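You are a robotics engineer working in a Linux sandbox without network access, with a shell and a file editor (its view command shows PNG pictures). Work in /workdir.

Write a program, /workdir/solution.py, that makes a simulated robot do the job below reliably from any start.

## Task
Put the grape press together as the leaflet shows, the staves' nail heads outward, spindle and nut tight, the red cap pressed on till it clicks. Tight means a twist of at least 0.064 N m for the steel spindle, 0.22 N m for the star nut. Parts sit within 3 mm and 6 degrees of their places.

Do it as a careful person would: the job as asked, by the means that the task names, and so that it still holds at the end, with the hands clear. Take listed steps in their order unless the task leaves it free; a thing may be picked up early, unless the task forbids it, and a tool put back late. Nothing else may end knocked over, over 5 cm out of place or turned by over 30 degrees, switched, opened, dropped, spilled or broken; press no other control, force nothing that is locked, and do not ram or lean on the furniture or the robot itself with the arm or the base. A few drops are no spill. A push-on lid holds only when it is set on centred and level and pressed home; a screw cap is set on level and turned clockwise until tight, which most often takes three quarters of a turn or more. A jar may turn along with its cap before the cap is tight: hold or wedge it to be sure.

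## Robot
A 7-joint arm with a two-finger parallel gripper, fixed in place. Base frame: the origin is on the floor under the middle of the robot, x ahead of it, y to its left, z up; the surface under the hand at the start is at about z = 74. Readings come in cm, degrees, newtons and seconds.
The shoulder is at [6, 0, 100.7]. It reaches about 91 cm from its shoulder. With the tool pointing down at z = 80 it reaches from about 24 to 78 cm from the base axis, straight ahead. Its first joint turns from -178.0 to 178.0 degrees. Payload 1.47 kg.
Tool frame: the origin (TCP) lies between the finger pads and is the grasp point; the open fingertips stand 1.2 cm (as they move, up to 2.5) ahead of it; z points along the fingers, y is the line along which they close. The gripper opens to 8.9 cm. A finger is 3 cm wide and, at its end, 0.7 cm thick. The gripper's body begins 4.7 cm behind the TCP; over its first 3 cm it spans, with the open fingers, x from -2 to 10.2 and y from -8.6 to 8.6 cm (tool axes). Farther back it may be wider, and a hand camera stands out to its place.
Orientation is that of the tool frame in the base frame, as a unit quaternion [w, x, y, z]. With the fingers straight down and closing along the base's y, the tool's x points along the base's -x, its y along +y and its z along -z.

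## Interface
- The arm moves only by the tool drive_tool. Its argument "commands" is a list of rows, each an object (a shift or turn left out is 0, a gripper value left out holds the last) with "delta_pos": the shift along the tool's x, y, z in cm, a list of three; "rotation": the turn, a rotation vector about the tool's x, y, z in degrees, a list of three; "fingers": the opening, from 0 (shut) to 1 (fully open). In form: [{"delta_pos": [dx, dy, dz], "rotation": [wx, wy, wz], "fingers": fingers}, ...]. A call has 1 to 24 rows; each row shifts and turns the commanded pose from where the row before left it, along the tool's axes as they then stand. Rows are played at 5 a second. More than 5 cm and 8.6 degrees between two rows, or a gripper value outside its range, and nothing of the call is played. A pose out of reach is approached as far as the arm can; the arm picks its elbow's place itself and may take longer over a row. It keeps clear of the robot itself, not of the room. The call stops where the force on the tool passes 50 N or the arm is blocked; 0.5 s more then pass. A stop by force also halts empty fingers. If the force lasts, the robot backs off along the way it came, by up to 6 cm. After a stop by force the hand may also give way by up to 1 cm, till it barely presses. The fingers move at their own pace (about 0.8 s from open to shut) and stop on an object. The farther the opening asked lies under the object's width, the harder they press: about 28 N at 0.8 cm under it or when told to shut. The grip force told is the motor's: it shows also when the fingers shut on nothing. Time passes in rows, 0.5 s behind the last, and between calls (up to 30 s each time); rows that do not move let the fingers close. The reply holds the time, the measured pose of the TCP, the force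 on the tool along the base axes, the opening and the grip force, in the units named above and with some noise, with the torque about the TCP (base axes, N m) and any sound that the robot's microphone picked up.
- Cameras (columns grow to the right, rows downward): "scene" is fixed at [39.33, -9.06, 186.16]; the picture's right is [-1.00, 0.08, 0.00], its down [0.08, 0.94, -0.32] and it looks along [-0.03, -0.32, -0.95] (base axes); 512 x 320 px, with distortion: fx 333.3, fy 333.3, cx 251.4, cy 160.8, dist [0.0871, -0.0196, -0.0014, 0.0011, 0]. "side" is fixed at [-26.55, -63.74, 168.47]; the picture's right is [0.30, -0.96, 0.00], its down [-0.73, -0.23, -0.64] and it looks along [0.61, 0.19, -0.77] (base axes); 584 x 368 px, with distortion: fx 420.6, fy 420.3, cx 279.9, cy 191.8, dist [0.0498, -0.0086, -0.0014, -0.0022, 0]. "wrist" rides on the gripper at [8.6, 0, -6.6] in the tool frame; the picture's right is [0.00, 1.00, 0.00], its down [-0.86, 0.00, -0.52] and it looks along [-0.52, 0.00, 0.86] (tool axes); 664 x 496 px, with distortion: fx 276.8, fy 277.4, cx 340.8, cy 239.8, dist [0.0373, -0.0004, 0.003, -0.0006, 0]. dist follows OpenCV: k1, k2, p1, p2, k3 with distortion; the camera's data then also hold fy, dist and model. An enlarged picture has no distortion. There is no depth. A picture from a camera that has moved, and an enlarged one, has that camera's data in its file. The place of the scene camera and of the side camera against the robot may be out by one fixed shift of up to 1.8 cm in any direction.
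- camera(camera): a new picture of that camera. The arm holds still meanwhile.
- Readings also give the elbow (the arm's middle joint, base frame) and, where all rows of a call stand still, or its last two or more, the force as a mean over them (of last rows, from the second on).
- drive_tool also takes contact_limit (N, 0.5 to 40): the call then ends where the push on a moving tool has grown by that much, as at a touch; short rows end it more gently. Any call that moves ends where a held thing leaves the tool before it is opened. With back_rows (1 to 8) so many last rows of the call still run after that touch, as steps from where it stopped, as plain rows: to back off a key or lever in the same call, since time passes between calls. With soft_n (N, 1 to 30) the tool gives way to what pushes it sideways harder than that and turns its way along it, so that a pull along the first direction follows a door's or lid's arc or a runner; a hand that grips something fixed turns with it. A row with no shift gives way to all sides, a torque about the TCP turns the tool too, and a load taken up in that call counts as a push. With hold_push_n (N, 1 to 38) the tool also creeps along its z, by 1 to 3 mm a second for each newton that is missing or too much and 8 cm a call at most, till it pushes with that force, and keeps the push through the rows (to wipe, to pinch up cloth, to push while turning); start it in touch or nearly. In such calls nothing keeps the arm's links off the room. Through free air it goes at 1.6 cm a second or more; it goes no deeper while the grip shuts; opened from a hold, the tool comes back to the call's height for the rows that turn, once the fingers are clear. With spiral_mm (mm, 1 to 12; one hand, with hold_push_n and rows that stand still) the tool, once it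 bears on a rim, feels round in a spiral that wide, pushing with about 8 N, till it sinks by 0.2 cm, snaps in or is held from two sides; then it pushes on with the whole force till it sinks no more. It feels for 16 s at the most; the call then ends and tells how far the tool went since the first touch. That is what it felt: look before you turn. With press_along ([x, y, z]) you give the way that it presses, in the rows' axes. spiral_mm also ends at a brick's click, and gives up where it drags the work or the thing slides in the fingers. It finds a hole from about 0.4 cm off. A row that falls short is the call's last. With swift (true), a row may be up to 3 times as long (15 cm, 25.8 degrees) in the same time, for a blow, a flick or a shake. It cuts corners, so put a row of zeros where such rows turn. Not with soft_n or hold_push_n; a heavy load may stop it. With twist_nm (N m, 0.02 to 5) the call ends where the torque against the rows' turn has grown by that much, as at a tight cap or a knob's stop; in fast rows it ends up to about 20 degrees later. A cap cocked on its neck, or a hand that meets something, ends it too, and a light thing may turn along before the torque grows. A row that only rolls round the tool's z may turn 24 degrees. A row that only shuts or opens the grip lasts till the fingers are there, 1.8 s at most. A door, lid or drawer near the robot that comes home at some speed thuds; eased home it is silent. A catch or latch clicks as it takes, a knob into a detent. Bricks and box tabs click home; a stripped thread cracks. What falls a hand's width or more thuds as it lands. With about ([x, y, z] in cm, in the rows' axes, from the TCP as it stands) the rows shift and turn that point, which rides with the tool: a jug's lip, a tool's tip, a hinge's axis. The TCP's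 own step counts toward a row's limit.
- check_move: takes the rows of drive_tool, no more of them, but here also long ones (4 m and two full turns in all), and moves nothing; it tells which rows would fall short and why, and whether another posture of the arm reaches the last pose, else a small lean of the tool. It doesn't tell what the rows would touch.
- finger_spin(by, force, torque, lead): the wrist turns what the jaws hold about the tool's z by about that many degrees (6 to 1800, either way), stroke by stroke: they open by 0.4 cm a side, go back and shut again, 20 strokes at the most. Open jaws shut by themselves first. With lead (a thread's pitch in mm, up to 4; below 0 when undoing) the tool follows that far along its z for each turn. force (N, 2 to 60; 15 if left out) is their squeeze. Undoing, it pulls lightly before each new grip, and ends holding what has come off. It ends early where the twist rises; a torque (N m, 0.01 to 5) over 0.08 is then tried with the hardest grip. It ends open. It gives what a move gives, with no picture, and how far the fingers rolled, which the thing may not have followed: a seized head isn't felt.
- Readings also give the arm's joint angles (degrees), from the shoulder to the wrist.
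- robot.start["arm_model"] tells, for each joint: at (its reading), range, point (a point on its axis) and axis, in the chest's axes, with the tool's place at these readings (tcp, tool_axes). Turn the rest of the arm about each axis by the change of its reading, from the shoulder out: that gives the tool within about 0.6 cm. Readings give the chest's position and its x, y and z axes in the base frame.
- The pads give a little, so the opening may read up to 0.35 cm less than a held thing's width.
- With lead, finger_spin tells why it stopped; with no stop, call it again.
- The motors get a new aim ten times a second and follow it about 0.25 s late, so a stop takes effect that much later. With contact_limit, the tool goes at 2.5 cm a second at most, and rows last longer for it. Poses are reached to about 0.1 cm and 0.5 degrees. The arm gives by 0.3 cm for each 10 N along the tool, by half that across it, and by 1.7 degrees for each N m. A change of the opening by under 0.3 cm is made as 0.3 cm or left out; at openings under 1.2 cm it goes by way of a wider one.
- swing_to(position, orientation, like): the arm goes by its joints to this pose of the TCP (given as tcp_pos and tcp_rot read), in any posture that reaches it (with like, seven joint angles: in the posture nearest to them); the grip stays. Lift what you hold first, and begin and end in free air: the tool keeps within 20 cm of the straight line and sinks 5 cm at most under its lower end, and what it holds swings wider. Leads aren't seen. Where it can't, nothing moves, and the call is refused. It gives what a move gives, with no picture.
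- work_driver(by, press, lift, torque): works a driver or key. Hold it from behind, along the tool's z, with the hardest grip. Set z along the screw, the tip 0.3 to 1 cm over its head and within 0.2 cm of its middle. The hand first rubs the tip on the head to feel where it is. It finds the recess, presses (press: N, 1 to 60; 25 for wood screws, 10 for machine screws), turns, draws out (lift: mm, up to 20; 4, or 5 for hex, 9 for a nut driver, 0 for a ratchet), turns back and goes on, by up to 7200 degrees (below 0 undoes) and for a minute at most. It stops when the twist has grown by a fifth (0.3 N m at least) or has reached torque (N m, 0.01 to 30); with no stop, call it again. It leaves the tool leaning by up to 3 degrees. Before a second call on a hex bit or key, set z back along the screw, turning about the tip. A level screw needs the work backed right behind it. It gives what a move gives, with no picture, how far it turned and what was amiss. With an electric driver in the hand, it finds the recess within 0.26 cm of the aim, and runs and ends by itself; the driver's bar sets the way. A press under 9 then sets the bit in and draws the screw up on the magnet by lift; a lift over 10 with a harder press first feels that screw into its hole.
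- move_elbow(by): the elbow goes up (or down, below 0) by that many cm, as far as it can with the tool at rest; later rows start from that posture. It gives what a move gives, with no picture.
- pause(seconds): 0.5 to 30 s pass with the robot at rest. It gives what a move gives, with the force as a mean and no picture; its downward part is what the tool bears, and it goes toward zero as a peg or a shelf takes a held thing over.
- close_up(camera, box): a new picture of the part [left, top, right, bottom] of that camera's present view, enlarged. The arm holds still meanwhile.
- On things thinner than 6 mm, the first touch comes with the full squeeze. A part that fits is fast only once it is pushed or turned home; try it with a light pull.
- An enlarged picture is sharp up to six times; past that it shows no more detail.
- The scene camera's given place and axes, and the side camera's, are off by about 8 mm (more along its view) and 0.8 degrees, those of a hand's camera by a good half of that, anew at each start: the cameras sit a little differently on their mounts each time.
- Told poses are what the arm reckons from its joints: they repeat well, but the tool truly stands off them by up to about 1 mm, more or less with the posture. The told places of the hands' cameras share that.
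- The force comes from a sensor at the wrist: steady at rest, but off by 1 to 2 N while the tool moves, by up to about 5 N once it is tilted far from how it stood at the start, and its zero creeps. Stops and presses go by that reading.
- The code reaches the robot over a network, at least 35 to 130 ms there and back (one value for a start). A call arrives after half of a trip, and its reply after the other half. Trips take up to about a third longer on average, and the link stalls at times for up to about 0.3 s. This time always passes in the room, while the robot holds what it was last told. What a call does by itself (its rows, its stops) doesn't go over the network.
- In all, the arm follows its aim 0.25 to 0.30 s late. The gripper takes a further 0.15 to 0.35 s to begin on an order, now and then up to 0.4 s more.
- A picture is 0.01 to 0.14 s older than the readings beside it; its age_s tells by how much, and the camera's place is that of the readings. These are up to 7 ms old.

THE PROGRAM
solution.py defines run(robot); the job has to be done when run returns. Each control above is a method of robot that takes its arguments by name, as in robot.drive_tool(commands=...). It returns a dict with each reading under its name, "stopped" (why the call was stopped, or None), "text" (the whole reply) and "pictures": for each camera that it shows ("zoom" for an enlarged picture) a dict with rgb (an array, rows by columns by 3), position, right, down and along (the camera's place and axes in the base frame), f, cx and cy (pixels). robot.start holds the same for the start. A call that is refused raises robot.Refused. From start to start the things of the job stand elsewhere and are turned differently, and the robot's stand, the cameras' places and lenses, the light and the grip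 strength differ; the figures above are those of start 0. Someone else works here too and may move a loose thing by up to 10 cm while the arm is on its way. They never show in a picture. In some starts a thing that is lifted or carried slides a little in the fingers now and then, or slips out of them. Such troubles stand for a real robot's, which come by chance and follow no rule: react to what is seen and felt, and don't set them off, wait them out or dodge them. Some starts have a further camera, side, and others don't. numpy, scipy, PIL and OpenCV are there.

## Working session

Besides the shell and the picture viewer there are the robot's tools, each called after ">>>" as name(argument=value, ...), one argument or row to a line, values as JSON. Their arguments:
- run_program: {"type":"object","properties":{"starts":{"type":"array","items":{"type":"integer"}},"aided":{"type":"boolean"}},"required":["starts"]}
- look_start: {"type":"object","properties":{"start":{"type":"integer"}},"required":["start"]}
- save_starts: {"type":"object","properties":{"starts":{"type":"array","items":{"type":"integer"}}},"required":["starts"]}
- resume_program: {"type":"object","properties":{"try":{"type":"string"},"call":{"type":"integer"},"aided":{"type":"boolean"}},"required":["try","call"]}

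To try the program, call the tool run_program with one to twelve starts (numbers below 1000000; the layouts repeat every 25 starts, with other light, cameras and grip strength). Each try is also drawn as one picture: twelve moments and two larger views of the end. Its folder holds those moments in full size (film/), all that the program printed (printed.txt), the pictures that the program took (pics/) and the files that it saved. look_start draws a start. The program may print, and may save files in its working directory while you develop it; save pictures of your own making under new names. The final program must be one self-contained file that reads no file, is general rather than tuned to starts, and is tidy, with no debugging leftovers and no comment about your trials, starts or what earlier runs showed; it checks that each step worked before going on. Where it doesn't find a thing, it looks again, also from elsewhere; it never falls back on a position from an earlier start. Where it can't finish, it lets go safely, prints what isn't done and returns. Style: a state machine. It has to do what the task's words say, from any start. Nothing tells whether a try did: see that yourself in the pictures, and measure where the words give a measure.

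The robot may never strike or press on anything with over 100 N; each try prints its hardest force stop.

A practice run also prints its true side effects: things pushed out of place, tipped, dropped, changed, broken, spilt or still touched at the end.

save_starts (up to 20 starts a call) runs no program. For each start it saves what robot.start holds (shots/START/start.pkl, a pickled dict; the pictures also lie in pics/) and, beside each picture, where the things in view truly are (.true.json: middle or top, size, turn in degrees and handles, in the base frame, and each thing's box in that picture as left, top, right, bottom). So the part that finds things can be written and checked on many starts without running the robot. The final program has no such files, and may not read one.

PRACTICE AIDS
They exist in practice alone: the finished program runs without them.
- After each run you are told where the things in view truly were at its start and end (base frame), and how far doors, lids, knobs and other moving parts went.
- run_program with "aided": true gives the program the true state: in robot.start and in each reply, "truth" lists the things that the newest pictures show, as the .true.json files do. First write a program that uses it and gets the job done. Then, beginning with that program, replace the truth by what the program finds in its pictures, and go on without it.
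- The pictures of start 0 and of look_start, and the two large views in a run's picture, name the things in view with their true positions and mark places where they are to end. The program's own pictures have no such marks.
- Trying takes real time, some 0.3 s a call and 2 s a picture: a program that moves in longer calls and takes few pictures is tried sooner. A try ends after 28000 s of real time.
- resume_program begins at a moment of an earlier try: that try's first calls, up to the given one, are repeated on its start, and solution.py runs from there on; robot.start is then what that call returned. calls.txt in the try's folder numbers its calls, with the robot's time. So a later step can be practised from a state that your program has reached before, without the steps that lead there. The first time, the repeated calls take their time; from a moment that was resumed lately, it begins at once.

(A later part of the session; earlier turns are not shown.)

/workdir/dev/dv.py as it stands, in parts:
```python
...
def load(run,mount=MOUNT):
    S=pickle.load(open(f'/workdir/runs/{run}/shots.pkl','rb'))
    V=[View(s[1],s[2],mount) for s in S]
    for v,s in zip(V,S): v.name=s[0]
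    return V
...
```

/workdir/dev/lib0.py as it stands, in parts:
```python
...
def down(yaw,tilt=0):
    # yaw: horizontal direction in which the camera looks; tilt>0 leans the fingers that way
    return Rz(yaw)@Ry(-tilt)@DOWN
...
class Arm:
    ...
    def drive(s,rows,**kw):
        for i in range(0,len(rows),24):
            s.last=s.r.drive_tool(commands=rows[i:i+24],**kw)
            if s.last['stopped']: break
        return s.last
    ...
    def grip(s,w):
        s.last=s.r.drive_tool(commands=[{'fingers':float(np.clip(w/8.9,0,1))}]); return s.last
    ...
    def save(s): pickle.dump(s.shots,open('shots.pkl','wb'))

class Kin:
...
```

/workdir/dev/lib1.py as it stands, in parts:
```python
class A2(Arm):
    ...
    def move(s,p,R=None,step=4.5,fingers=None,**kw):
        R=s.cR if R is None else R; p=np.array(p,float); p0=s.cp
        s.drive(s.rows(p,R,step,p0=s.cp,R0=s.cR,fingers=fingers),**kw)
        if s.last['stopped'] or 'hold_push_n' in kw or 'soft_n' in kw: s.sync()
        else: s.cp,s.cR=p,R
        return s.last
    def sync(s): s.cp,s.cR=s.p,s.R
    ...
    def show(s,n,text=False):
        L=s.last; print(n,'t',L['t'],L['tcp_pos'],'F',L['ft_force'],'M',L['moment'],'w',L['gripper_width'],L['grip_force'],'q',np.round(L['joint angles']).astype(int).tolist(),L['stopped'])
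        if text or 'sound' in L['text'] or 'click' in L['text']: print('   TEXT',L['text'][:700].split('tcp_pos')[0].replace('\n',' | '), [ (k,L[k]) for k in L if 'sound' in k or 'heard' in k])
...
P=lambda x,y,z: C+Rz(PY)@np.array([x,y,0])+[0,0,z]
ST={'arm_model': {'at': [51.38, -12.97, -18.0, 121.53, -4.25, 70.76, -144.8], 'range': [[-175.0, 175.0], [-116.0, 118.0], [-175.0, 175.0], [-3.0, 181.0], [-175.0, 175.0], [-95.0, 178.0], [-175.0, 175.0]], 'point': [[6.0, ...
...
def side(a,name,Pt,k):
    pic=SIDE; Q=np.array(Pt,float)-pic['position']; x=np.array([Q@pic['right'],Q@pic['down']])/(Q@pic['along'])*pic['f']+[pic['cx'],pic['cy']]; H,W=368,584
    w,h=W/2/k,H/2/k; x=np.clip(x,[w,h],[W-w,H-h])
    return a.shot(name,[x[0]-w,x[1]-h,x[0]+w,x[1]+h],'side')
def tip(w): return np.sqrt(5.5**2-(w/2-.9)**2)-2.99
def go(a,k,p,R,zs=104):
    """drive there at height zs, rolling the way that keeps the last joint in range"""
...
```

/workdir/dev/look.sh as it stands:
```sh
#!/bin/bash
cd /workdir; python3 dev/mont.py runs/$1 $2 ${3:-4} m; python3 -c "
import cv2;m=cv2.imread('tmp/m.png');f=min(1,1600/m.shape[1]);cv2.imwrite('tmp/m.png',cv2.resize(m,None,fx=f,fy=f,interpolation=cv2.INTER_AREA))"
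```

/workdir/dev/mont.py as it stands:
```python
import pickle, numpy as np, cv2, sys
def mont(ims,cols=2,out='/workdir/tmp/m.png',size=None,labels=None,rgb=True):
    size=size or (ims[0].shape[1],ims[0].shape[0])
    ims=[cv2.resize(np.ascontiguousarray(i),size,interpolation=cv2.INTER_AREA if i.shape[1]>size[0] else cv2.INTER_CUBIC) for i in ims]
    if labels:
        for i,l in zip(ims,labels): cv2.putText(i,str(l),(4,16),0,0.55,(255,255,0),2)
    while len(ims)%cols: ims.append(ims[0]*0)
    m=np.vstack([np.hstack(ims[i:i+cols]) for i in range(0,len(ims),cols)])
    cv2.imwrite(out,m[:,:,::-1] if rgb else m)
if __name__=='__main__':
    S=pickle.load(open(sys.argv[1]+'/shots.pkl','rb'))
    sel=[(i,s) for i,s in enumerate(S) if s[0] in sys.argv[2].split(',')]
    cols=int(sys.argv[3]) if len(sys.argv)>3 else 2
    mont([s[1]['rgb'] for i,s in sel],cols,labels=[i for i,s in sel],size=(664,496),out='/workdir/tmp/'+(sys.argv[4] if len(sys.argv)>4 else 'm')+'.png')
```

>>> resume_program(
  try="runs/014_start4",
  call=340,
  aided=true,
)

```text
start 4: the program ran to its end; ended at 920 s after 86 calls; force stops 0; side effects: none; picture: runs/015_start4/film.png
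truly, at the start (base frame, cm): press pan middle [57.5, 6.4, 78.3], turned -94.0 degrees; oak stave middle [47.0, 41.0, 79.2], turned -80.0 degrees; oak stave middle [51.9, 41.9, 79.2], turned -80.0 degrees; oak stave middle [56.8, 42.8, 79.2], turned -80.0 degrees; oak stave middle [61.7, 43.7, 79.2], turned -80.0 degrees; oak stave middle [66.7, 44.6, 79.2], turned -80.0 degrees; oak stave middle [47.9, 36.1, 79.2], turned -80.0 degrees; oak stave middle [52.8, 37.0, 79.2], turned -80.0 degrees; oak stave middle [57.7, 37.9, 79.2], turned -80.0 degrees; oak stave middle [62.6, 38.8, 79.2], turned -80.0 degrees; oak stave middle [67.6, 39.7, 79.2], turned -80.0 degrees; drain grid middle [67.6, -23.6, 75.7], turned -87.0 degrees; iron hoop middle [38.2, 17.5, 74.7], turned -86.0 degrees; pressing board middle [54.7, -19.2, 78.0], turned -157.0 degrees; pressing board middle [56.0, -32.8, 78.0], turned -123.0 degrees; thrust plate middle [39.7, -1.6, 74.5], turned -75.0 degrees
truly, at the end (base frame, cm): press pan middle [57.5, 6.4, 78.3], turned -94.0 degrees; oak stave middle [62.3, 7.6, 85.4], turned 50.0 degrees; oak stave middle [62.8, 14.4, 85.4], turned 122.0 degrees; oak stave middle [56.4, 16.9, 85.4], turned -166.0 degrees; oak stave middle [52.0, 11.7, 85.4], turned -93.0 degrees; oak stave middle [55.7, 5.9, 85.4], turned -22.0 degrees; oak stave middle [59.3, 5.7, 85.4], turned 14.0 degrees; oak stave middle [63.6, 11.0, 85.4], turned 85.0 degrees; oak stave middle [60.0, 16.6, 85.4], turned 158.0 degrees; oak stave middle [53.3, 15.0, 85.4], turned -130.0 degrees; oak stave middle [53.0, 8.2, 85.4], turned -58.0 degrees; drain grid middle [57.9, 11.3, 82.7], turned -82.0 degrees; iron hoop middle [57.9, 11.4, 88.9], turned -94.0 degrees; pressing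 board middle [60.6, 11.1, 86.6], turned -94.0 degrees; pressing board middle [55.1, 11.6, 86.6], turned 86.0 degrees; thrust plate middle [57.9, 11.2, 91.1], turned -88.0 degrees
9.4 [57.97, 11.37, 98.56] F [-3.1, 0.1, 13.1] M [0.02, 0.12, -0.01] w 0.0 21.8 q [30, 12, -19, 100, 4, 68, -3] None
press t 880.3 [57.89, 11.38, 98.46] F [-2.8, -0.7, 13.2] M [-0.01, 0.15, -0.02] w 0.0 21.6 q [30, 11, -19, 101, 4, 68, -3] None
press t 881.2 [57.88, 11.38, 98.46] F [-2.8, -0.9, 15.5] M [0.0, 0.12, -0.02] w 0.0 22.2 q [30, 11, -19, 101, 4, 68, -3] None
press t 882.0 [57.88, 11.37, 98.46] F [-2.9, 0.3, 17.1] M [-0.03, 0.15, -0.03] w 0.0 21.9 q [30, 11, -19, 101, 4, 68, -3] None
press t 882.9 [57.89, 11.37, 98.46] F [-4.1, 0.0, 20.0] M [-0.02, 0.17, -0.05] w 0.0 22.0 q [30, 11, -19, 101, 4, 68, -3] None
press t 883.8 [57.87, 11.37, 98.46] F [-2.3, 0.2, 21.1] M [-0.01, 0.13, -0.04] w 0.0 22.5 q [30, 11, -19, 101, 4, 67, -3] None
press t 884.6 [57.87, 11.37, 98.46] F [-3.3, -0.2, 24.1] M [0.02, 0.17, -0.04] w 0.0 22.5 q [30, 11, -19, 102, 4, 67, -3] None
press t 885.5 [57.86, 11.37, 98.46] F [-1.9, 0.0, 24.8] M [0.0, 0.14, -0.03] w 0.0 22.3 q [30, 11, -19, 102, 4, 67, -3] None
press t 886.3 [57.86, 11.37, 98.45] F [-2.9, -0.2, 27.9] M [-0.01, 0.19, -0.03] w 0.0 21.8 q [30, 11, -19, 102, 4, 67, -3] None
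t: 886.3
tcp_pos: [57.86, 11.37, 98.45]
tcp_rot: [-0.006, 0.994, 0.107, 0.011]
ft_force: [-2.9, -0.2, 27.9]
moment: [-0.01, 0.19, -0.03]
gripper_width: 0.0
grip_force: 21.8
joint angles: [29.7, 10.8, -19.1, 101.8, 4.4, 66.8, -3.0]
elbow: [15.79, 3.61, 128.62]
joints allow a turn about the tool's z of: [180.0, -170.0]
chest position: [-0.08, -0.03, 100.69]
chest axes: [[1.0, 0.0, 0.0006], [0.0, 1.0, 0.0001], [-0.0006, -0.0001, 1.0]] ['stopped', 'text', 't', 'tcp_pos', 'tcp_rot', 'ft_force', 'moment', 'gripper_width', 'grip_force', 'joint angles', 'elbow', "joints allow a turn about the tool's z of", 'chest position', 'chest axes', 'truth', 'pictures']
top t 889.5 [57.47, 11.39, 98.49] F [-0.6, 0.0, 0.6] M [0.01, -0.02, -0.01] w 0.0 22.6 q [30, 11, -19, 101, 4, 68, -3] stopped in row 8: the force on the tool changed by as much as was asked; the commanded pose now lies on the row's line, as far along as the tool got
cup t 905.8 [33.37, -14.01, 78.69] F [-0.1, -0.1, 0.0] M [0.04, -0.03, 0.0] w 5.4 16.7 q [2, -10, -32, 162, -11, 27, 75] None
 down t 916.4 [56.86, -4.62, 79.89] F [-0.4, 0.2, 0.1] M [0.02, -0.05, 0.0] w 5.4 16.0 q [10, 22, -16, 118, 9, 40, 82] stopped in row 16: the force on the tool changed by as much as was asked; the commanded pose now lies on the row's line, as far along as the tool got
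expected [56.88220053 -4.54689205 79.58139516]
```

```bash
cd /workdir; sed 's/stopped in row \([0-9]*\): \(.\{50\}\).*/STOP \1 \2/' runs/015_start4/printed.txt | cut -c1-190 | head -40; dev/look.sh 015_start4 w,s 3
```

```text
back t 765.0 [57.92, 11.43, 94.67] F [0.3, 0.2, 0.2] M [0.0, 0.04, -0.01] w 6.52 0.1 q [2, 12, 12, 106, -3, 62, -95] None
stroke0 t 773.0 [57.85, 11.36, 94.52] F [-2.2, -1.5, 3.5] M [0.06, 0.24, 0.02] w 5.4 28.0 q [23, 12, -12, 106, 2, 62, 171] None
stroke1 t 786.7 [57.85, 11.36, 94.3] F [-2.5, -2.2, 4.0] M [0.07, 0.25, 0.02] w 5.4 27.0 q [23, 13, -11, 106, 2, 62, 171] None
stroke2 t 799.4 [57.85, 11.37, 94.04] F [-3.2, -2.7, 3.6] M [0.07, 0.23, 0.02] w 5.4 26.7 q [22, 13, -11, 106, 2, 61, 171] None
stroke3 t 811.3 [57.89, 11.34, 93.86] F [-0.1, -0.8, 0.7] M [0.03, -0.01, -0.04] w 5.4 27.2 q [17, 13, -5, 106, 1, 61, 107] STOP 20 the torque grew by the amount asked; the commanded
still t 812.9 [57.89, 11.34, 93.86] F [-0.3, -0.5, 0.2] M [0.07, -0.04, -0.05] w 5.4 27.5 q [17, 13, -5, 106, 1, 61, 107] None
tight t 814.8 [57.88, 11.34, 93.86] F [0.2, -0.2, -0.1] M [0.04, 0.04, 0.01] w 5.4 27.5 q [17, 13, -5, 106, 1, 61, 110] None
[0.004, -0.654, 0.756, -0.004]
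tight t 816.7 [57.88, 11.34, 93.86] F [0.1, 0.1, -0.1] M [0.02, 0.02, 0.02] w 5.4 27.8 q [17, 13, -5, 106, 1, 61, 113] None
[0.003, -0.636, 0.772, -0.004]
tight t 818.5 [57.88, 11.34, 93.85] F [0.3, 0.3, -0.1] M [-0.01, 0.05, 0.01] w 5.4 27.9 q [18, 13, -6, 106, 1, 61, 116] None
[0.004, -0.614, 0.789, -0.004]
tight t 820.4 [57.88, 11.34, 93.85] F [0.2, -0.2, 0.1] M [0.03, 0.03, 0.02] w 5.4 27.7 q [18, 13, -6, 106, 1, 61, 119] None
[0.003, -0.592, 0.806, -0.004]
tight t 822.2 [57.88, 11.34, 93.85] F [0.2, -0.1, -0.1] M [0.02, 0.04, 0.01] w 5.4 27.4 q [18, 13, -6, 106, 1, 61, 122] None
[0.003, -0.573, 0.82, -0.004]
tight t 824.1 [57.88, 11.34, 93.85] F [0.3, 0.2, 0.0] M [0.0, 0.05, 0.01] w 5.4 27.0 q [18, 13, -6, 106, 1, 61, 125] None
[0.003, -0.552, 0.834, -0.004]
tight t 826.0 [57.88, 11.34, 93.85] F [0.3, 0.1, -0.2] M [0.02, 0.04, 0.01] w 5.4 27.6 q [18, 13, -7, 106, 1, 61, 128] None
[0.002, -0.53, 0.848, -0.004]
tight t 827.8 [57.88, 11.34, 93.85] F [0.2, 0.3, 0.1] M [0.0, 0.04, 0.01] w 5.4 27.6 q [19, 13, -7, 106, 1, 61, 131] None
[0.002, -0.507, 0.862, -0.004]
tight t 829.7 [57.88, 11.34, 93.85] F [0.0, 0.4, 0.0] M [-0.03, 0.01, 0.0] w 5.4 27.3 q [19, 13, -7, 106, 1, 61, 134] None
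[0.002, -0.483, 0.875, -0.004]
tight t 831.6 [57.88, 11.35, 93.84] F [0.3, 0.1, 0.0] M [0.01, 0.04, 0.02] w 5.4 27.6 q [19, 13, -8, 106, 2, 61, 137] None
[0.002, -0.459, 0.889, -0.004]
tight t 833.5 [57.88, 11.35, 93.84] F [0.0, 0.0, 0.0] M [0.02, 0.03, 0.02] w 5.4 27.7 q [20, 13, -8, 106, 2, 61, 139] None
[0.002, -0.438, 0.899, -0.004]
tight t 835.3 [57.88, 11.35, 93.84] F [0.2, 0.1, 0.1] M [0.02, 0.04, 0.05] w 5.4 27.3 q [20, 13, -8, 106, 2, 61, 142] None
[0.002, -0.414, 0.91, -0.005]
tight t 837.2 [57.88, 11.35, 93.84] F [0.1, 0.4, 0.1] M [-0.21, 0.0, 0.08] w 5.4 27.8 q [20, 13, -8, 106, 2, 61, 145] None
[0.003, -0.39, 0.921, -0.004]
tight t 839.0 [57.88, 11.36, 93.84] F [0.1, 0.3, 0.1] M [-0.01, 0.01, 0.09] w 5.4 27.5 q [20, 13, -9, 106, 2, 61, 148] None
[0.003, -0.366, 0.931, -0.005]
open t 841.6 [57.88, 11.36, 93.84] F [0.1, 0.2, 0.1] M [0.0, 0.01, -0.01] w 6.61 0.2 q [20, 13, -9, 106, 2, 61, 148] None
cap t 857.9 [33.15, -6.94, 76.78] F [0.0, 0.3, -0.2] M [-0.02, 0.0, -0.01] w 2.16 27.6 q [28, -12, -48, 167, -22, 23, -11] None
touch t 867.2 [57.92, 11.32, 97.66] F [-0.1, 0.0, -0.2] M [0.02, 0.03, 0.01] w 2.16 28.2 q [30, 12, -20, 101, 5, 67, -3] STOP 14 the force on the tool changed by as much as was as
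   TEXT t: 867.2 |  []
expected [57.91       11.39       98.17636243]
top t 874.3 [57.94, 11.39, 98.61] F [-0.3, 0.0, 0.4] M [0.02, 0.0, -0.01] w 0.0 22.9 q [30, 12, -19, 100, 4, 69, -3] STOP 13 the force on the tool changed by as much as was as
```

View /workdir/tmp/m.png

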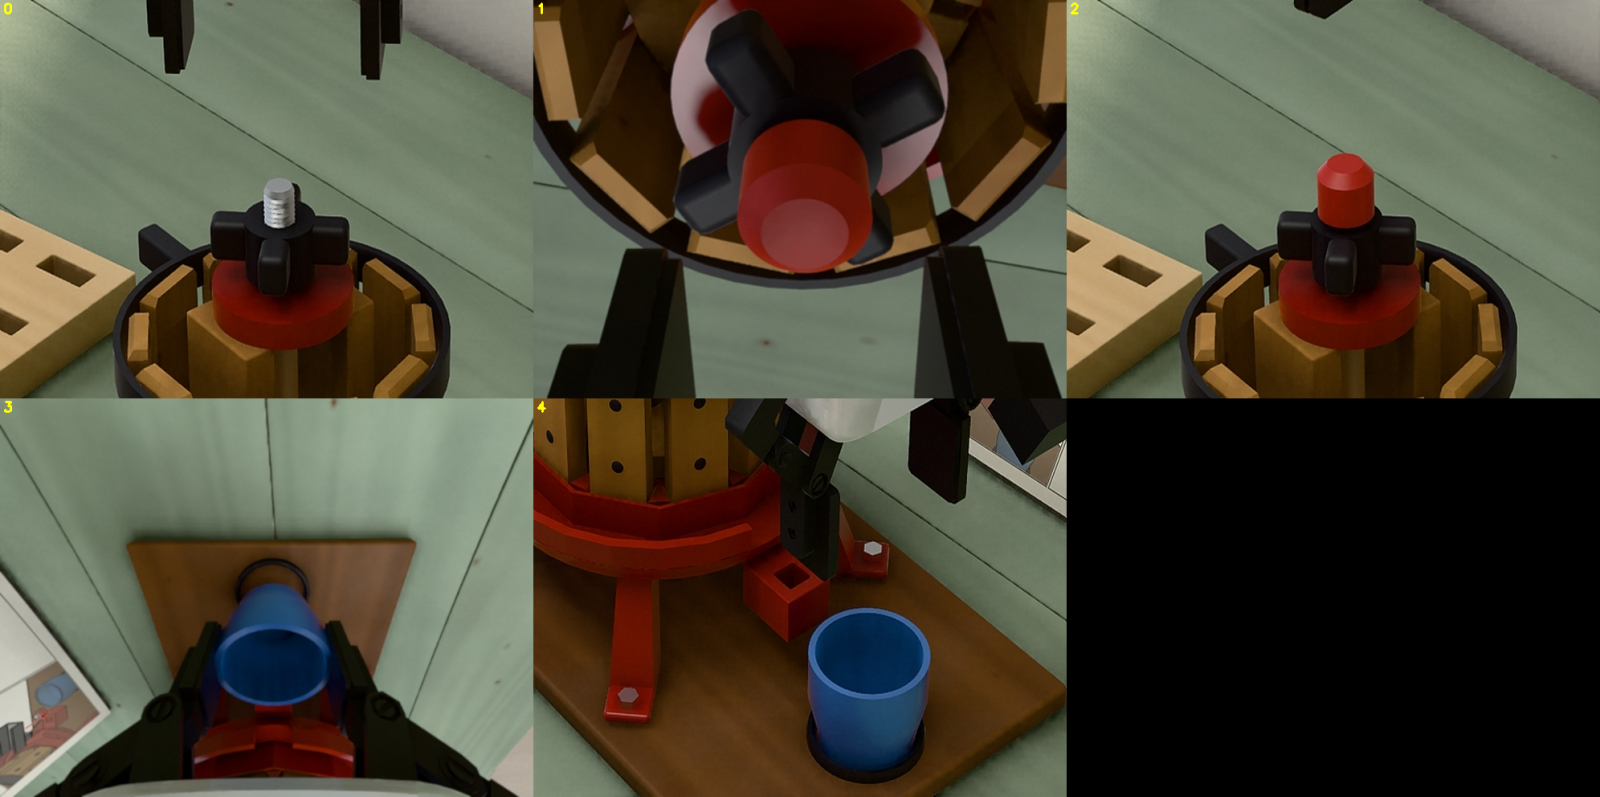

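```bash
cd /workdir; ls runs/015_start4; sed 's/stopped in row \([0-9]*\): \(.\{50\}\).*/STOP \1 \2/' runs/015_start4/printed.txt | cut -c1-150 | sed -n 40,48p; grep -n -i -c "click\|sound\|hear" runs/*/printed.txt; awk '$2>808 && $2<816 || $2>838' runs/015_start4/calls.txt | head -32 | tr '\n' ';'
```

```text
calls.txt
film
film.png
pics
printed.txt
shots.pkl
solution.py
top t 874.3 [57.94, 11.39, 98.61] F [-0.3, 0.0, 0.4] M [0.02, 0.0, -0.01] w 0.0 22.9 q [30, 12, -19, 100, 4, 69, -3] STOP 13 the force on the tool cha
press t 875.1 [57.94, 11.39, 98.6] F [-0.2, 0.1, 2.1] M [0.0, -0.01, -0.01] w 0.0 21.3 q [30, 12, -19, 100, 4, 69, -3] None
press t 876.0 [57.96, 11.38, 98.59] F [-1.4, 0.0, 5.0] M [-0.02, 0.03, -0.01] w 0.0 21.5 q [30, 12, -19, 100, 4, 69, -3] None
press t 876.9 [57.94, 11.39, 98.59] F [-0.6, -0.1, 6.0] M [0.0, 0.02, 0.0] w 0.0 21.9 q [30, 12, -19, 100, 4, 68, -3] None
press t 877.7 [57.95, 11.39, 98.58] F [-1.4, -0.3, 8.8] M [0.0, 0.04, -0.01] w 0.0 21.6 q [30, 12, -19, 100, 4, 68, -3] None
press t 878.6 [57.95, 11.39, 98.58] F [-1.9, -0.4, 10.4] M [-0.01, 0.08, 0.0] w 0.0 22.2 q [30, 12, -19, 100, 4, 68, -3] None
press t 879.4 [57.97, 11.37, 98.56] F [-3.1, 0.1, 13.1] M [0.02, 0.12, -0.01] w 0.0 21.8 q [30, 12, -19, 100, 4, 68, -3] None
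press t 880.3 [57.89, 11.38, 98.46] F [-2.8, -0.7, 13.2] M [-0.01, 0.15, -0.02] w 0.0 21.6 q [30, 11, -19, 101, 4, 68, -3] None
press t 881.2 [57.88, 11.38, 98.46] F [-2.8, -0.9, 15.5] M [0.0, 0.12, -0.02] w 0.0 22.2 q [30, 11, -19, 101, 4, 68, -3] None
runs/003_start0/printed.txt:0
runs/004_start4/printed.txt:0
runs/005_start4/printed.txt:0
runs/006_start4/printed.txt:0
runs/007_start4/printed.txt:0
runs/008_start4/printed.txt:0
runs/009_start4/printed.txt:0
runs/010_start4/printed.txt:0
runs/011_start4/printed.txt:0
runs/012_start4/printed.txt:0
runs/013_start4/printed.txt:0
runs/014_start4/printed.txt:0
runs/015_start4/printed.txt:0
359 811.3 s drive_tool;360 812.9 s drive_tool;361 814.8 s drive_tool;374 839.0 s drive_tool;375 840.3 s drive_tool;376 841.6 s drive_tool;377 842.6 s drive_tool;378 842.8 s close_up;379 843.6 s drive_tool;380 849.2 s drive_tool;381 850.5 s drive_tool;382 852.7 s drive_tool;383 854.2 s drive_tool;384 856.5 s drive_tool;385 857.9 s drive_tool;386 860.0 s drive_tool;387 862.8 s drive_tool;388 863.9 s drive_tool;389 867.2 s drive_tool;390 868.5 s drive_tool;391 869.4 s drive_tool;392 869.5 s close_up;393 871.0 s drive_tool;394 874.3 s drive_tool;395 875.1 s drive_tool;396 876.0 s drive_tool;397 876.9 s drive_tool;398 877.7 s drive_tool;399 878.6 s drive_tool;400 879.4 s drive_tool;401 880.3 s drive_tool;402 881.2 s drive_tool;
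```

```bash
cd /workdir/dev; python3 - <<'E'
s=open('lib1.py').read()
s+='''
KNOWN=('t:','tcp_','ft_force','mean force','moment','gripper_width','grip_force','joint','elbow','chest','truth')
class Spy:
    def __init__(s,r): s.r=r
    def __getattr__(s,n):
        f=getattr(s.r,n)
        if n not in('drive_tool','finger_spin','pause'): return f
        def g(**kw):
            o=f(**kw); odd=[l for l in o['text'].split('\\n') if not l.startswith(KNOWN) and 'stopped in' not in l and l.strip()]
            if odd: print('ODD',o['t'],odd[:4],[k for k in o if not k.startswith(('t','ft_','mean','mom','grip','joint','elb','chest','stopped','pic'))])
            return o
        return g
'''
open('lib1.py','w').write(s)
E
cat > e6.py <<'E'
def run(robot):
    robot=Spy(robot); a=A2(robot); k=Kin(ST); az=np.degrees(np.arctan2(11.39,51.91))
    a.grip(6.5); a.drive([{'rotation':[0,0,-22.5]}]*12)
    tot=0
    for i in range(8):
        a.grip(0)
        a.drive([{'rotation':[0,0,22.5],'delta_pos':[0,0,.2/12]}]*12+[{},{}],twist_nm=.2)
        a.show('stroke%d'%i)
        if a.last['stopped']: break
        a.grip(6.4); a.drive([{'rotation':[0,0,-22.5]}]*12)
    a.grip(6.4); a.drive([{'rotation':[0,0,-22.5]}]*4+[{},{}]); a.show('zero'); a.grip(0)
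    for i in range(20):
        a.drive([{'rotation':[0,0,2]}]*2+[{}]*3); print('tight',a.last['moment'][2],a.last['joint angles'][6],a.last['tcp_pos'][2])
        if abs(a.last['moment'][2])>.36: break
    a.grip(6.6); a.drive([{}]*3); a.show('open'); a.sync(); a.move(a.cp+[0,0,8])
    z=tip(2.2)+.4; p0=np.array([33.22,-7.05,74+z]); R=down(az+180)
    go(a,k,p0+[0,0,4],R); a.grip(3.6); a.move(p0,step=1,contact_limit=5); a.grip(0)
    p1=P(0,0,95.27+z); go(a,k,p1+[0,0,.3],R); print('expected',p1)
    for i in range(30):
        f=np.array(a.last['ft_force'])
        a.move(a.cp-[0,0,.15]+np.array([f[0],f[1],0])*.015); print(a.last['tcp_pos'],a.last['ft_force'])
        if a.last['ft_force'][2]>38 or a.last['stopped']: break
    a.move(a.p+[0,0,.1],step=.3); a.sync(); a.grip(3.2); a.move(a.cp+[0,0,3]); a.grip(0); a.move(a.cp-[0,0,3],step=.1,contact_limit=3); a.show('top')
    a.move(a.cp+[0,0,2]); a.grip(3.2); a.move([p1[0],p1[1],97.2]); a.grip(1.9)
    for i in range(6): a.move(a.cp+[0,0,.15]); print('pull',a.last['tcp_pos'],a.last['ft_force'])
E
cat lib0.py lib1.py e6.py > ../solution.py
```

```text
(no output)
```

>>> resume_program(
  try="runs/014_start4",
  call=340,
  aided=true,
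)

```text
start 4: the program ran to its end; ended at 913 s after 100 calls; force stops 0; side effects: bp cap is still touched; picture: runs/016_start4/film.png
truly, at the start (base frame, cm): press pan middle [57.5, 6.4, 78.3], turned -94.0 degrees; oak stave middle [47.0, 41.0, 79.2], turned -80.0 degrees; oak stave middle [51.9, 41.9, 79.2], turned -80.0 degrees; oak stave middle [56.8, 42.8, 79.2], turned -80.0 degrees; oak stave middle [61.7, 43.7, 79.2], turned -80.0 degrees; oak stave middle [66.7, 44.6, 79.2], turned -80.0 degrees; oak stave middle [47.9, 36.1, 79.2], turned -80.0 degrees; oak stave middle [52.8, 37.0, 79.2], turned -80.0 degrees; oak stave middle [57.7, 37.9, 79.2], turned -80.0 degrees; oak stave middle [62.6, 38.8, 79.2], turned -80.0 degrees; oak stave middle [67.6, 39.7, 79.2], turned -80.0 degrees; drain grid middle [67.6, -23.6, 75.7], turned -87.0 degrees; iron hoop middle [38.2, 17.5, 74.7], turned -86.0 degrees; pressing board middle [54.7, -19.2, 78.0], turned -157.0 degrees; pressing board middle [56.0, -32.8, 78.0], turned -123.0 degrees; thrust plate middle [39.7, -1.6, 74.5], turned -75.0 degrees
truly, at the end (base frame, cm): press pan middle [57.5, 6.4, 78.3], turned -94.0 degrees; oak stave middle [62.3, 7.6, 85.4], turned 50.0 degrees; oak stave middle [62.8, 14.4, 85.4], turned 122.0 degrees; oak stave middle [56.4, 16.9, 85.4], turned -166.0 degrees; oak stave middle [52.0, 11.7, 85.4], turned -93.0 degrees; oak stave middle [55.7, 5.9, 85.4], turned -22.0 degrees; oak stave middle [59.3, 5.7, 85.4], turned 14.0 degrees; oak stave middle [63.6, 11.0, 85.4], turned 85.0 degrees; oak stave middle [60.0, 16.6, 85.4], turned 158.0 degrees; oak stave middle [53.3, 15.0, 85.4], turned -130.0 degrees; oak stave middle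 [53.0, 8.2, 85.4], turned -58.0 degrees; drain grid middle [57.9, 11.3, 82.7], turned -82.0 degrees; iron hoop middle [57.9, 11.4, 88.9], turned -94.0 degrees; pressing board middle [60.6, 11.0, 86.6], turned -95.0 degrees; pressing board middle [55.1, 11.6, 86.6], turned 86.0 degrees; thrust plate middle [57.9, 11.2, 91.1], turned -176.0 degrees
t 811.2 [57.95, 11.33, 93.81] F [0.1, 0.0, 0.1] M [0.02, 0.01, -0.01] w 6.41 0.0 q [4, 13, 10, 106, -4, 60, -44] None
tight 0.02 -40.6 93.85
tight 0.03 -36.5 93.85
tight 0.02 -32.6 93.85
tight 0.03 -28.7 93.84
tight 0.03 -24.7 93.84
tight 0.02 -20.9 93.84
tight 0.02 -17.0 93.84
tight 0.03 -13.0 93.84
tight 0.0 -9.1 93.83
tight -0.02 -5.0 93.83
tight 0.01 -1.2 93.83
tight 0.01 2.6 93.83
tight 0.02 6.6 93.83
tight 0.01 10.4 93.83
tight 0.0 14.3 93.82
tight 0.0 18.3 93.82
tight 0.02 22.4 93.82
tight 0.02 26.2 93.82
tight 0.02 30.1 93.82
tight 0.02 34.0 93.81
open t 849.0 [57.93, 11.33, 93.81] F [0.0, 0.2, 0.0] M [-0.01, 0.01, -0.01] w 6.61 0.0 q [11, 13, 2, 106, -2, 61, 34] None
expected [57.91       11.39       98.17636243]
[57.85, 11.42, 98.3] [0.2, 0.3, 0.0]
[57.87, 11.42, 98.18] [-0.1, 0.1, 0.1]
[57.9, 11.41, 97.93] [-0.1, 0.4, 0.0]
[57.87, 11.4, 97.82] [0.1, 0.3, -0.2]
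[57.86, 11.43, 97.73] [-0.1, 0.3, 0.0]
[57.87, 11.42, 97.49] [-0.1, 0.3, 0.0]
[57.87, 11.41, 97.39] [-0.1, 0.3, -0.1]
[57.87, 11.38, 97.3] [0.5, 0.1, -0.2]
[57.9, 11.41, 97.16] [-0.2, 0.2, 1.5]
[57.92, 11.41, 97.15] [-0.5, 0.1, 3.6]
[57.95, 11.42, 97.15] [-0.9, 0.0, 5.0]
[57.95, 11.42, 97.14] [-0.5, -0.1, 7.6]
[57.97, 11.41, 97.15] [-0.8, -0.2, 8.8]
[57.99, 11.4, 97.14] [-2.0, -0.6, 11.7]
[57.97, 11.4, 97.13] [-1.0, -0.5, 12.7]
ODD 880.7 ['heard: snap'] ['heard']
[57.93, 11.37, 97.03] [-2.5, -1.1, 14.5]
[57.93, 11.37, 97.02] [-2.3, -1.0, 15.3]
[57.97, 11.37, 96.9] [-2.7, -1.0, 16.5]
[57.92, 11.38, 96.78] [-1.0, -0.8, 16.9]
[57.93, 11.38, 96.77] [-1.5, -1.1, 18.3]
[57.93, 11.37, 96.77] [-1.8, 0.1, 19.6]
[57.92, 11.37, 96.75] [-0.7, 0.1, 21.9]
[57.95, 11.33, 96.65] [-0.2, 0.1, 21.6]
[57.96, 11.34, 96.64] [-1.5, -0.2, 24.5]
[57.96, 11.34, 96.64] [-2.2, -0.4, 25.9]
[57.99, 11.37, 96.46] [-2.2, -0.3, 25.3]
[57.97, 11.37, 96.45] [-1.2, -0.3, 26.7]
[57.98, 11.37, 96.45] [-2.0, -0.7, 29.9]
[57.98, 11.37, 96.44] [-2.6, -0.7, 31.3]
[57.97, 11.38, 96.44] [-2.0, -0.6, 33.4]
top t 902.3 [58.02, 11.38, 98.49] F [-0.6, 0.2, 0.5] M [0.01, -0.05, 0.0] w 0.0 22.5 q [12, 11, 0, 100, 0, 68, 0] stopped in row 13: the force on the tool changed by as much as was asked; the commanded pose now lies on the row's line, as far along as the tool got
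pull [57.87, 11.37, 97.23] [0.4, -1.1, -2.0]
pull [57.88, 11.38, 97.23] [0.8, -2.3, -6.4]
pull [57.87, 11.37, 97.23] [1.4, -1.0, -9.5]
pull [57.87, 11.37, 97.24] [2.2, -0.9, -14.5]
pull [57.84, 11.36, 97.29] [2.4, -1.2, -15.4]
pull [57.83, 11.36, 97.34] [3.0, -1.2, -17.6]
```

```bash
cd /workdir; sed 's/stopped in row \([0-9]*\): \(.\{50\}\).*/STOP \1 \2/' runs/016_start4/printed.txt | cut -c1-190 | head -42
```

```text
stroke0 t 767.1 [57.84, 11.35, 94.54] F [-2.7, -1.6, 3.8] M [0.04, 0.23, 0.01] w 5.4 28.2 q [23, 12, -12, 106, 2, 62, 171] None
stroke1 t 777.6 [57.86, 11.37, 94.27] F [-2.8, -2.1, 3.4] M [0.04, 0.21, 0.02] w 5.4 27.1 q [23, 12, -11, 106, 2, 61, 171] None
stroke2 t 787.8 [57.88, 11.35, 94.02] F [-2.7, -1.7, 3.1] M [0.05, 0.26, 0.02] w 5.4 27.4 q [22, 13, -11, 106, 2, 61, 171] None
stroke3 t 797.8 [57.86, 11.36, 93.84] F [-2.3, -1.1, 3.3] M [0.07, 0.27, 0.06] w 5.4 27.8 q [22, 13, -11, 106, 2, 61, 171] None
stroke4 t 807.7 [57.91, 11.36, 93.82] F [-0.3, 0.4, 0.6] M [0.0, 0.0, -0.08] w 5.4 27.1 q [12, 13, 1, 106, -2, 61, 44] STOP 7 the torque grew by the amount asked; the commanded
zero t 811.2 [57.95, 11.33, 93.81] F [0.1, 0.0, 0.1] M [0.02, 0.01, -0.01] w 6.41 0.0 q [4, 13, 10, 106, -4, 60, -44] None
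tight 0.02 -40.6 93.85
tight 0.03 -36.5 93.85
tight 0.02 -32.6 93.85
tight 0.03 -28.7 93.84
tight 0.03 -24.7 93.84
tight 0.02 -20.9 93.84
tight 0.02 -17.0 93.84
tight 0.03 -13.0 93.84
tight 0.0 -9.1 93.83
tight -0.02 -5.0 93.83
tight 0.01 -1.2 93.83
tight 0.01 2.6 93.83
tight 0.02 6.6 93.83
tight 0.01 10.4 93.83
tight 0.0 14.3 93.82
tight 0.0 18.3 93.82
tight 0.02 22.4 93.82
tight 0.02 26.2 93.82
tight 0.02 30.1 93.82
tight 0.02 34.0 93.81
open t 849.0 [57.93, 11.33, 93.81] F [0.0, 0.2, 0.0] M [-0.01, 0.01, -0.01] w 6.61 0.0 q [11, 13, 2, 106, -2, 61, 34] None
expected [57.91       11.39       98.17636243]
[57.85, 11.42, 98.3] [0.2, 0.3, 0.0]
[57.87, 11.42, 98.18] [-0.1, 0.1, 0.1]
[57.9, 11.41, 97.93] [-0.1, 0.4, 0.0]
[57.87, 11.4, 97.82] [0.1, 0.3, -0.2]
[57.86, 11.43, 97.73] [-0.1, 0.3, 0.0]
[57.87, 11.42, 97.49] [-0.1, 0.3, 0.0]
[57.87, 11.41, 97.39] [-0.1, 0.3, -0.1]
[57.87, 11.38, 97.3] [0.5, 0.1, -0.2]
[57.9, 11.41, 97.16] [-0.2, 0.2, 1.5]
[57.92, 11.41, 97.15] [-0.5, 0.1, 3.6]
[57.95, 11.42, 97.15] [-0.9, 0.0, 5.0]
[57.95, 11.42, 97.14] [-0.5, -0.1, 7.6]
[57.97, 11.41, 97.15] [-0.8, -0.2, 8.8]
[57.99, 11.4, 97.14] [-2.0, -0.6, 11.7]
```

```bash
cd /workdir/dev; grep stroke4 ../runs/016_start4/printed.txt; cat > e7.py <<'E'
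def run(robot):
    robot=Spy(robot); a=A2(robot); k=Kin(ST); t0=time.time()
    def top():
        p=a.cp.copy(); a.grip(3); a.move([p[0],p[1],99]); a.grip(0); a.move([p[0],p[1],97],step=.1,contact_limit=3); print('top',a.p[2]-2.44); a.move([p[0],p[1],99]); a.grip(3); a.move(p)
    top(); a.drive([{}]*4); print('zero',a.last['moment']); a.grip(0); out=[]
    for i in range(40):
        a.drive([{'rotation':[0,0,2]}]*2+[{}]*2); out.append((round(a.last['joint angles'][6]),a.last['moment'][2],a.last['ft_force'][2]))
    print(out); a.sync(); top(); print(time.time()-t0)
E
cat lib0.py lib1.py e7.py > ../solution.py
```

```text
stroke4 t 807.7 [57.91, 11.36, 93.82] F [-0.3, 0.4, 0.6] M [0.0, 0.0, -0.08] w 5.4 27.1 q [12, 13, 1, 106, -2, 61, 44] stopped in row 7: the torque grew by the amount asked; the commanded pose is now the measured one
```

>>> resume_program(
  try="runs/009_start4",
  call=29,
  aided=true,
)

```text
start 4: the program ran to its end; ended at 269 s after 56 calls; force stops 0; side effects: none; picture: runs/017_start4/film.png
truly, at the start (base frame, cm): press pan middle [57.5, 6.4, 78.3], turned -94.0 degrees; oak stave middle [47.0, 41.0, 79.2], turned -80.0 degrees; oak stave middle [51.9, 41.9, 79.2], turned -80.0 degrees; oak stave middle [56.8, 42.8, 79.2], turned -80.0 degrees; oak stave middle [61.7, 43.7, 79.2], turned -80.0 degrees; oak stave middle [66.7, 44.6, 79.2], turned -80.0 degrees; oak stave middle [47.9, 36.1, 79.2], turned -80.0 degrees; oak stave middle [52.8, 37.0, 79.2], turned -80.0 degrees; oak stave middle [57.7, 37.9, 79.2], turned -80.0 degrees; oak stave middle [62.6, 38.8, 79.2], turned -80.0 degrees; oak stave middle [67.6, 39.7, 79.2], turned -80.0 degrees; drain grid middle [67.6, -23.6, 75.7], turned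 -87.0 degrees; iron hoop middle [38.2, 17.5, 74.7], turned -86.0 degrees; pressing board middle [54.7, -19.2, 78.0], turned -157.0 degrees; pressing board middle [56.0, -32.8, 78.0], turned -123.0 degrees; thrust plate middle [39.7, -1.6, 74.5], turned -75.0 degrees
truly, at the end (base frame, cm): press pan middle [57.5, 6.4, 78.3], turned -94.0 degrees; oak stave middle [47.0, 41.0, 79.2], turned -80.0 degrees; oak stave middle [51.9, 41.9, 79.2], turned -80.0 degrees; oak stave middle [56.8, 42.8, 79.2], turned -80.0 degrees; oak stave middle [61.7, 43.7, 79.2], turned -80.0 degrees; oak stave middle [66.7, 44.6, 79.2], turned -80.0 degrees; oak stave middle [47.9, 36.1, 79.2], turned -80.0 degrees; oak stave middle [52.8, 37.0, 79.2], turned -80.0 degrees; oak stave middle [57.7, 37.9, 79.2], turned -80.0 degrees; oak stave middle [62.6, 38.8, 79.2], turned -80.0 degrees; oak stave middle [67.6, 39.7, 79.2], turned -80.0 degrees; drain grid middle [67.6, -23.6, 75.7], turned -87.0 degrees; iron hoop middle [38.2, 17.5, 74.7], turned -86.0 degrees; pressing board middle [54.7, -19.2, 78.0], turned -157.0 degrees; pressing board middle [56.0, -32.8, 78.0], turned -123.0 degrees; thrust plate middle [39.7, -1.6, 74.5], turned -75.0 degrees
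top 95.24000000000001
zero [0.0, -0.03, 0.0]
[(-40, 0.12, 0.3), (-36, 0.07, 0.3), (-33, 0.06, 0.1), (-29, 0.02, 0.2), (-25, 0.0, 0.3), (-21, 0.03, 0.2), (-17, 0.08, 0.1), (-13, 0.11, 1.1), (-9, 0.1, 1.1), (-5, 0.06, 0.3), (-1, 0.05, 0.3), (3, 0.03, 0.2), (7, 0.0, 0.4), (10, 0.04, 0.9), (14, 0.08, 0.1), (18, 0.09, 0.4), (22, 0.07, 0.4), (26, 0.06, 0.3), (30, 0.03, 0.3), (34, 0.02, 0.3), (38, -0.01, 0.2), (42, 0.09, 0.2), (46, 0.11, 0.4), (50, 0.1, 0.3), (54, 0.08, 0.4), (58, 0.04, 0.2), (61, 0.03, 0.1), (66, -0.01, 0.4), (70, 0.02, 0.2), (74, 0.09, 0.3), (77, 0.11, 0.1), (81, 0.09, 0.2), (85, 0.05, 0.1), (89, 0.04, 0.2), (93, 0.0, 0.3), (97, 0.04, 0.2), (101, 0.07, 0.3), (105, 0.11, 0.1), (109, 0.09, 0.2), (113, 0.08, 0.2)]
top 95.24000000000001
88.66328477859497
```

```bash
cd /workdir/dev; cat > e7.py <<'E'
def run(robot):
    robot=Spy(robot); a=A2(robot); k=Kin(ST); t0=time.time()
    a.grip(6.5); a.drive([{'rotation':[0,0,-22.5]}]*12)
    for i in range(4):
        a.grip(0)
        a.drive([{'rotation':[0,0,22.5],'delta_pos':[0,0,.2/12]}]*(12 if i<3 else 8)+[{},{}]); a.show('stroke%d'%i)
        a.grip(6.4); a.drive([{'rotation':[0,0,-22.5]}]*12)
    a.drive([{}]*4); print('zero',a.last['moment'],time.time()-t0); a.grip(0); out=[]
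    for i in range(60):
        a.drive([{'rotation':[0,0,2.5]}]*2+[{}]*2); out.append((round(a.last['joint angles'][6]),a.last['moment'][2],a.last['ft_force'][2],a.last['tcp_pos'][2]))
        if a.last['moment'][2]>.6: break
    print(out); a.sync(); a.grip(6.5); side(a,'s',P(0,0,94),6); a.save(); p=a.cp.copy()
    a.move([p[0],p[1],99]); a.grip(0); a.move([p[0],p[1],97],step=.1,contact_limit=3); print('top',a.p[2]-2.44); print(time.time()-t0)
E
cat lib0.py lib1.py e7.py > ../solution.py
```

```text
(no output)
```

>>> resume_program(
  try="runs/014_start4",
  call=340,
  aided=true,
)

```text
start 4: the program ran to its end; ended at 902 s after 85 calls; force stops 0; side effects: bp spindle is still touched; picture: runs/018_start4/film.png
truly, at the start (base frame, cm): press pan middle [57.5, 6.4, 78.3], turned -94.0 degrees; oak stave middle [47.0, 41.0, 79.2], turned -80.0 degrees; oak stave middle [51.9, 41.9, 79.2], turned -80.0 degrees; oak stave middle [56.8, 42.8, 79.2], turned -80.0 degrees; oak stave middle [61.7, 43.7, 79.2], turned -80.0 degrees; oak stave middle [66.7, 44.6, 79.2], turned -80.0 degrees; oak stave middle [47.9, 36.1, 79.2], turned -80.0 degrees; oak stave middle [52.8, 37.0, 79.2], turned -80.0 degrees; oak stave middle [57.7, 37.9, 79.2], turned -80.0 degrees; oak stave middle [62.6, 38.8, 79.2], turned -80.0 degrees; oak stave middle [67.6, 39.7, 79.2], turned -80.0 degrees; drain grid middle [67.6, -23.6, 75.7], turned -87.0 degrees; iron hoop middle [38.2, 17.5, 74.7], turned -86.0 degrees; pressing board middle [54.7, -19.2, 78.0], turned -157.0 degrees; pressing board middle [56.0, -32.8, 78.0], turned -123.0 degrees; thrust plate middle [39.7, -1.6, 74.5], turned -75.0 degrees
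truly, at the end (base frame, cm): press pan middle [57.5, 6.4, 78.3], turned -94.0 degrees; oak stave middle [62.3, 7.6, 85.4], turned 50.0 degrees; oak stave middle [62.8, 14.4, 85.4], turned 122.0 degrees; oak stave middle [56.5, 17.0, 85.4], turned -166.0 degrees; oak stave middle [52.0, 11.7, 85.4], turned -93.0 degrees; oak stave middle [55.7, 5.9, 85.4], turned -22.0 degrees; oak stave middle [59.3, 5.7, 85.4], turned 14.0 degrees; oak stave middle [63.6, 11.0, 85.4], turned 85.0 degrees; oak stave middle [60.0, 16.7, 85.4], turned 158.0 degrees; oak stave middle [53.4, 15.0, 85.4], turned -130.0 degrees; oak stave middle [53.0, 8.2, 85.4], turned -58.0 degrees; drain grid middle [57.9, 11.3, 82.7], turned -82.0 degrees; iron hoop middle [57.9, 11.4, 88.9], turned -94.0 degrees; pressing board middle [60.6, 11.0, 86.6], turned -94.0 degrees; pressing board middle [55.1, 11.7, 86.6], turned 86.0 degrees; thrust plate middle [57.9, 11.4, 91.1], turned -176.0 degrees
stroke0 t 767.1 [57.85, 11.35, 94.5] F [-2.6, -2.0, 3.7] M [0.02, 0.22, 0.02] w 5.4 27.5 q [23, 12, -12, 106, 2, 62, 171] None
stroke1 t 777.5 [57.85, 11.34, 94.3] F [-2.2, -1.9, 3.8] M [0.04, 0.26, 0.03] w 5.4 27.3 q [23, 12, -11, 106, 2, 61, 171] None
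stroke2 t 787.9 [57.85, 11.36, 94.0] F [-0.2, -0.7, 2.6] M [0.09, 0.2, -0.05] w 5.4 27.8 q [22, 12, -11, 106, 2, 61, 170] None
stroke3 t 796.9 [57.9, 11.36, 93.84] F [-2.0, -2.2, 3.5] M [-0.25, 0.37, 0.03] w 5.4 27.1 q [15, 13, -2, 106, 0, 61, 82] None
zero [0.01, -0.01, -0.01] 111.99724531173706
[(-170, 0.08, 2.6, 93.85), (-166, 0.04, 2.5, 93.88), (-161, 0.05, 2.5, 93.88), (-156, 0.03, 2.9, 93.88), (-152, 0.03, 3.0, 93.88), (-147, 0.02, 3.3, 93.87), (-142, 0.02, 3.1, 93.87), (-137, 0.03, 3.0, 93.87), (-133, 0.04, 2.9, 93.87), (-128, 0.05, 3.0, 93.87), (-123, 0.05, 2.9, 93.87), (-118, 0.05, 2.8, 93.84), (-113, 0.05, 3.3, 93.84), (-109, 0.03, 3.1, 93.84), (-104, 0.02, 3.5, 93.84), (-99, 0.02, 3.4, 93.84), (-94, 0.03, 3.6, 93.83), (-89, 0.02, 3.2, 93.83), (-85, 0.05, 2.9, 93.83), (-80, 0.06, 2.9, 93.82), (-75, 0.04, 2.9, 93.82), (-70, 0.03, 2.9, 93.82), (-66, 0.05, 3.7, 93.82), (-61, 0.01, 1.9, 93.81), (-56, 0.02, 2.4, 93.81), (-51, 0.04, 2.3, 93.81), (-46, 0.05, 2.6, 93.81), (-41, 0.04, 2.4, 93.81), (-37, 0.05, 2.4, 93.81), (-32, 0.05, 2.5, 93.81), (-27, 0.05, 2.2, 93.81), (-22, 0.05, 2.4, 93.81), (-17, 0.02, 2.1, 93.83), (-12, 0.02, 2.0, 93.82), (-7, 0.03, 1.9, 93.82), (-2, 0.06, 1.8, 93.83), (2, 0.08, 1.5, 93.83), (7, 0.09, 1.5, 93.83), (12, 0.1, 1.3, 93.83), (17, 0.13, 1.1, 93.83), (22, 0.1, 1.2, 93.83), (27, 0.11, 1.0, 93.83), (32, 0.09, 0.9, 93.84), (37, 0.11, 2.6, 93.84), (42, 0.09, 2.6, 93.85), (46, 0.1, 2.7, 93.85), (52, 0.11, 2.6, 93.85), (57, 0.12, 2.6, 93.85), (61, 0.12, 2.6, 93.84), (66, 0.12, 2.5, 93.84), (71, 0.01, 3.2, 93.84), (76, 0.0, 1.0, 93.84), (81, 0.04, 1.1, 93.84), (86, 0.05, 0.8, 93.83), (90, 0.05, 2.3, 93.84), (95, 0.04, 2.7, 93.85), (100, 0.04, 2.9, 93.85), (105, 0.05, 3.1, 93.84), (110, 0.02, 2.6, 93.84), (115, 0.03, 2.5, 93.84)]
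top 95.25
618.8378660678864
```

```bash
cd /workdir/dev; cat > t2.py <<'E'
from dv import *
ims=[]
for r,i in (('014_start4',5),('015_start4',0),('018_start4',0)):
    S=pickle.load(open(f'../runs/{r}/shots.pkl','rb')); ims.append(S[i][1]['rgb'][130:450,200:520])
mont(ims,3,size=(560,560))
E
python3 t2.py
```

```text
(no output)
```

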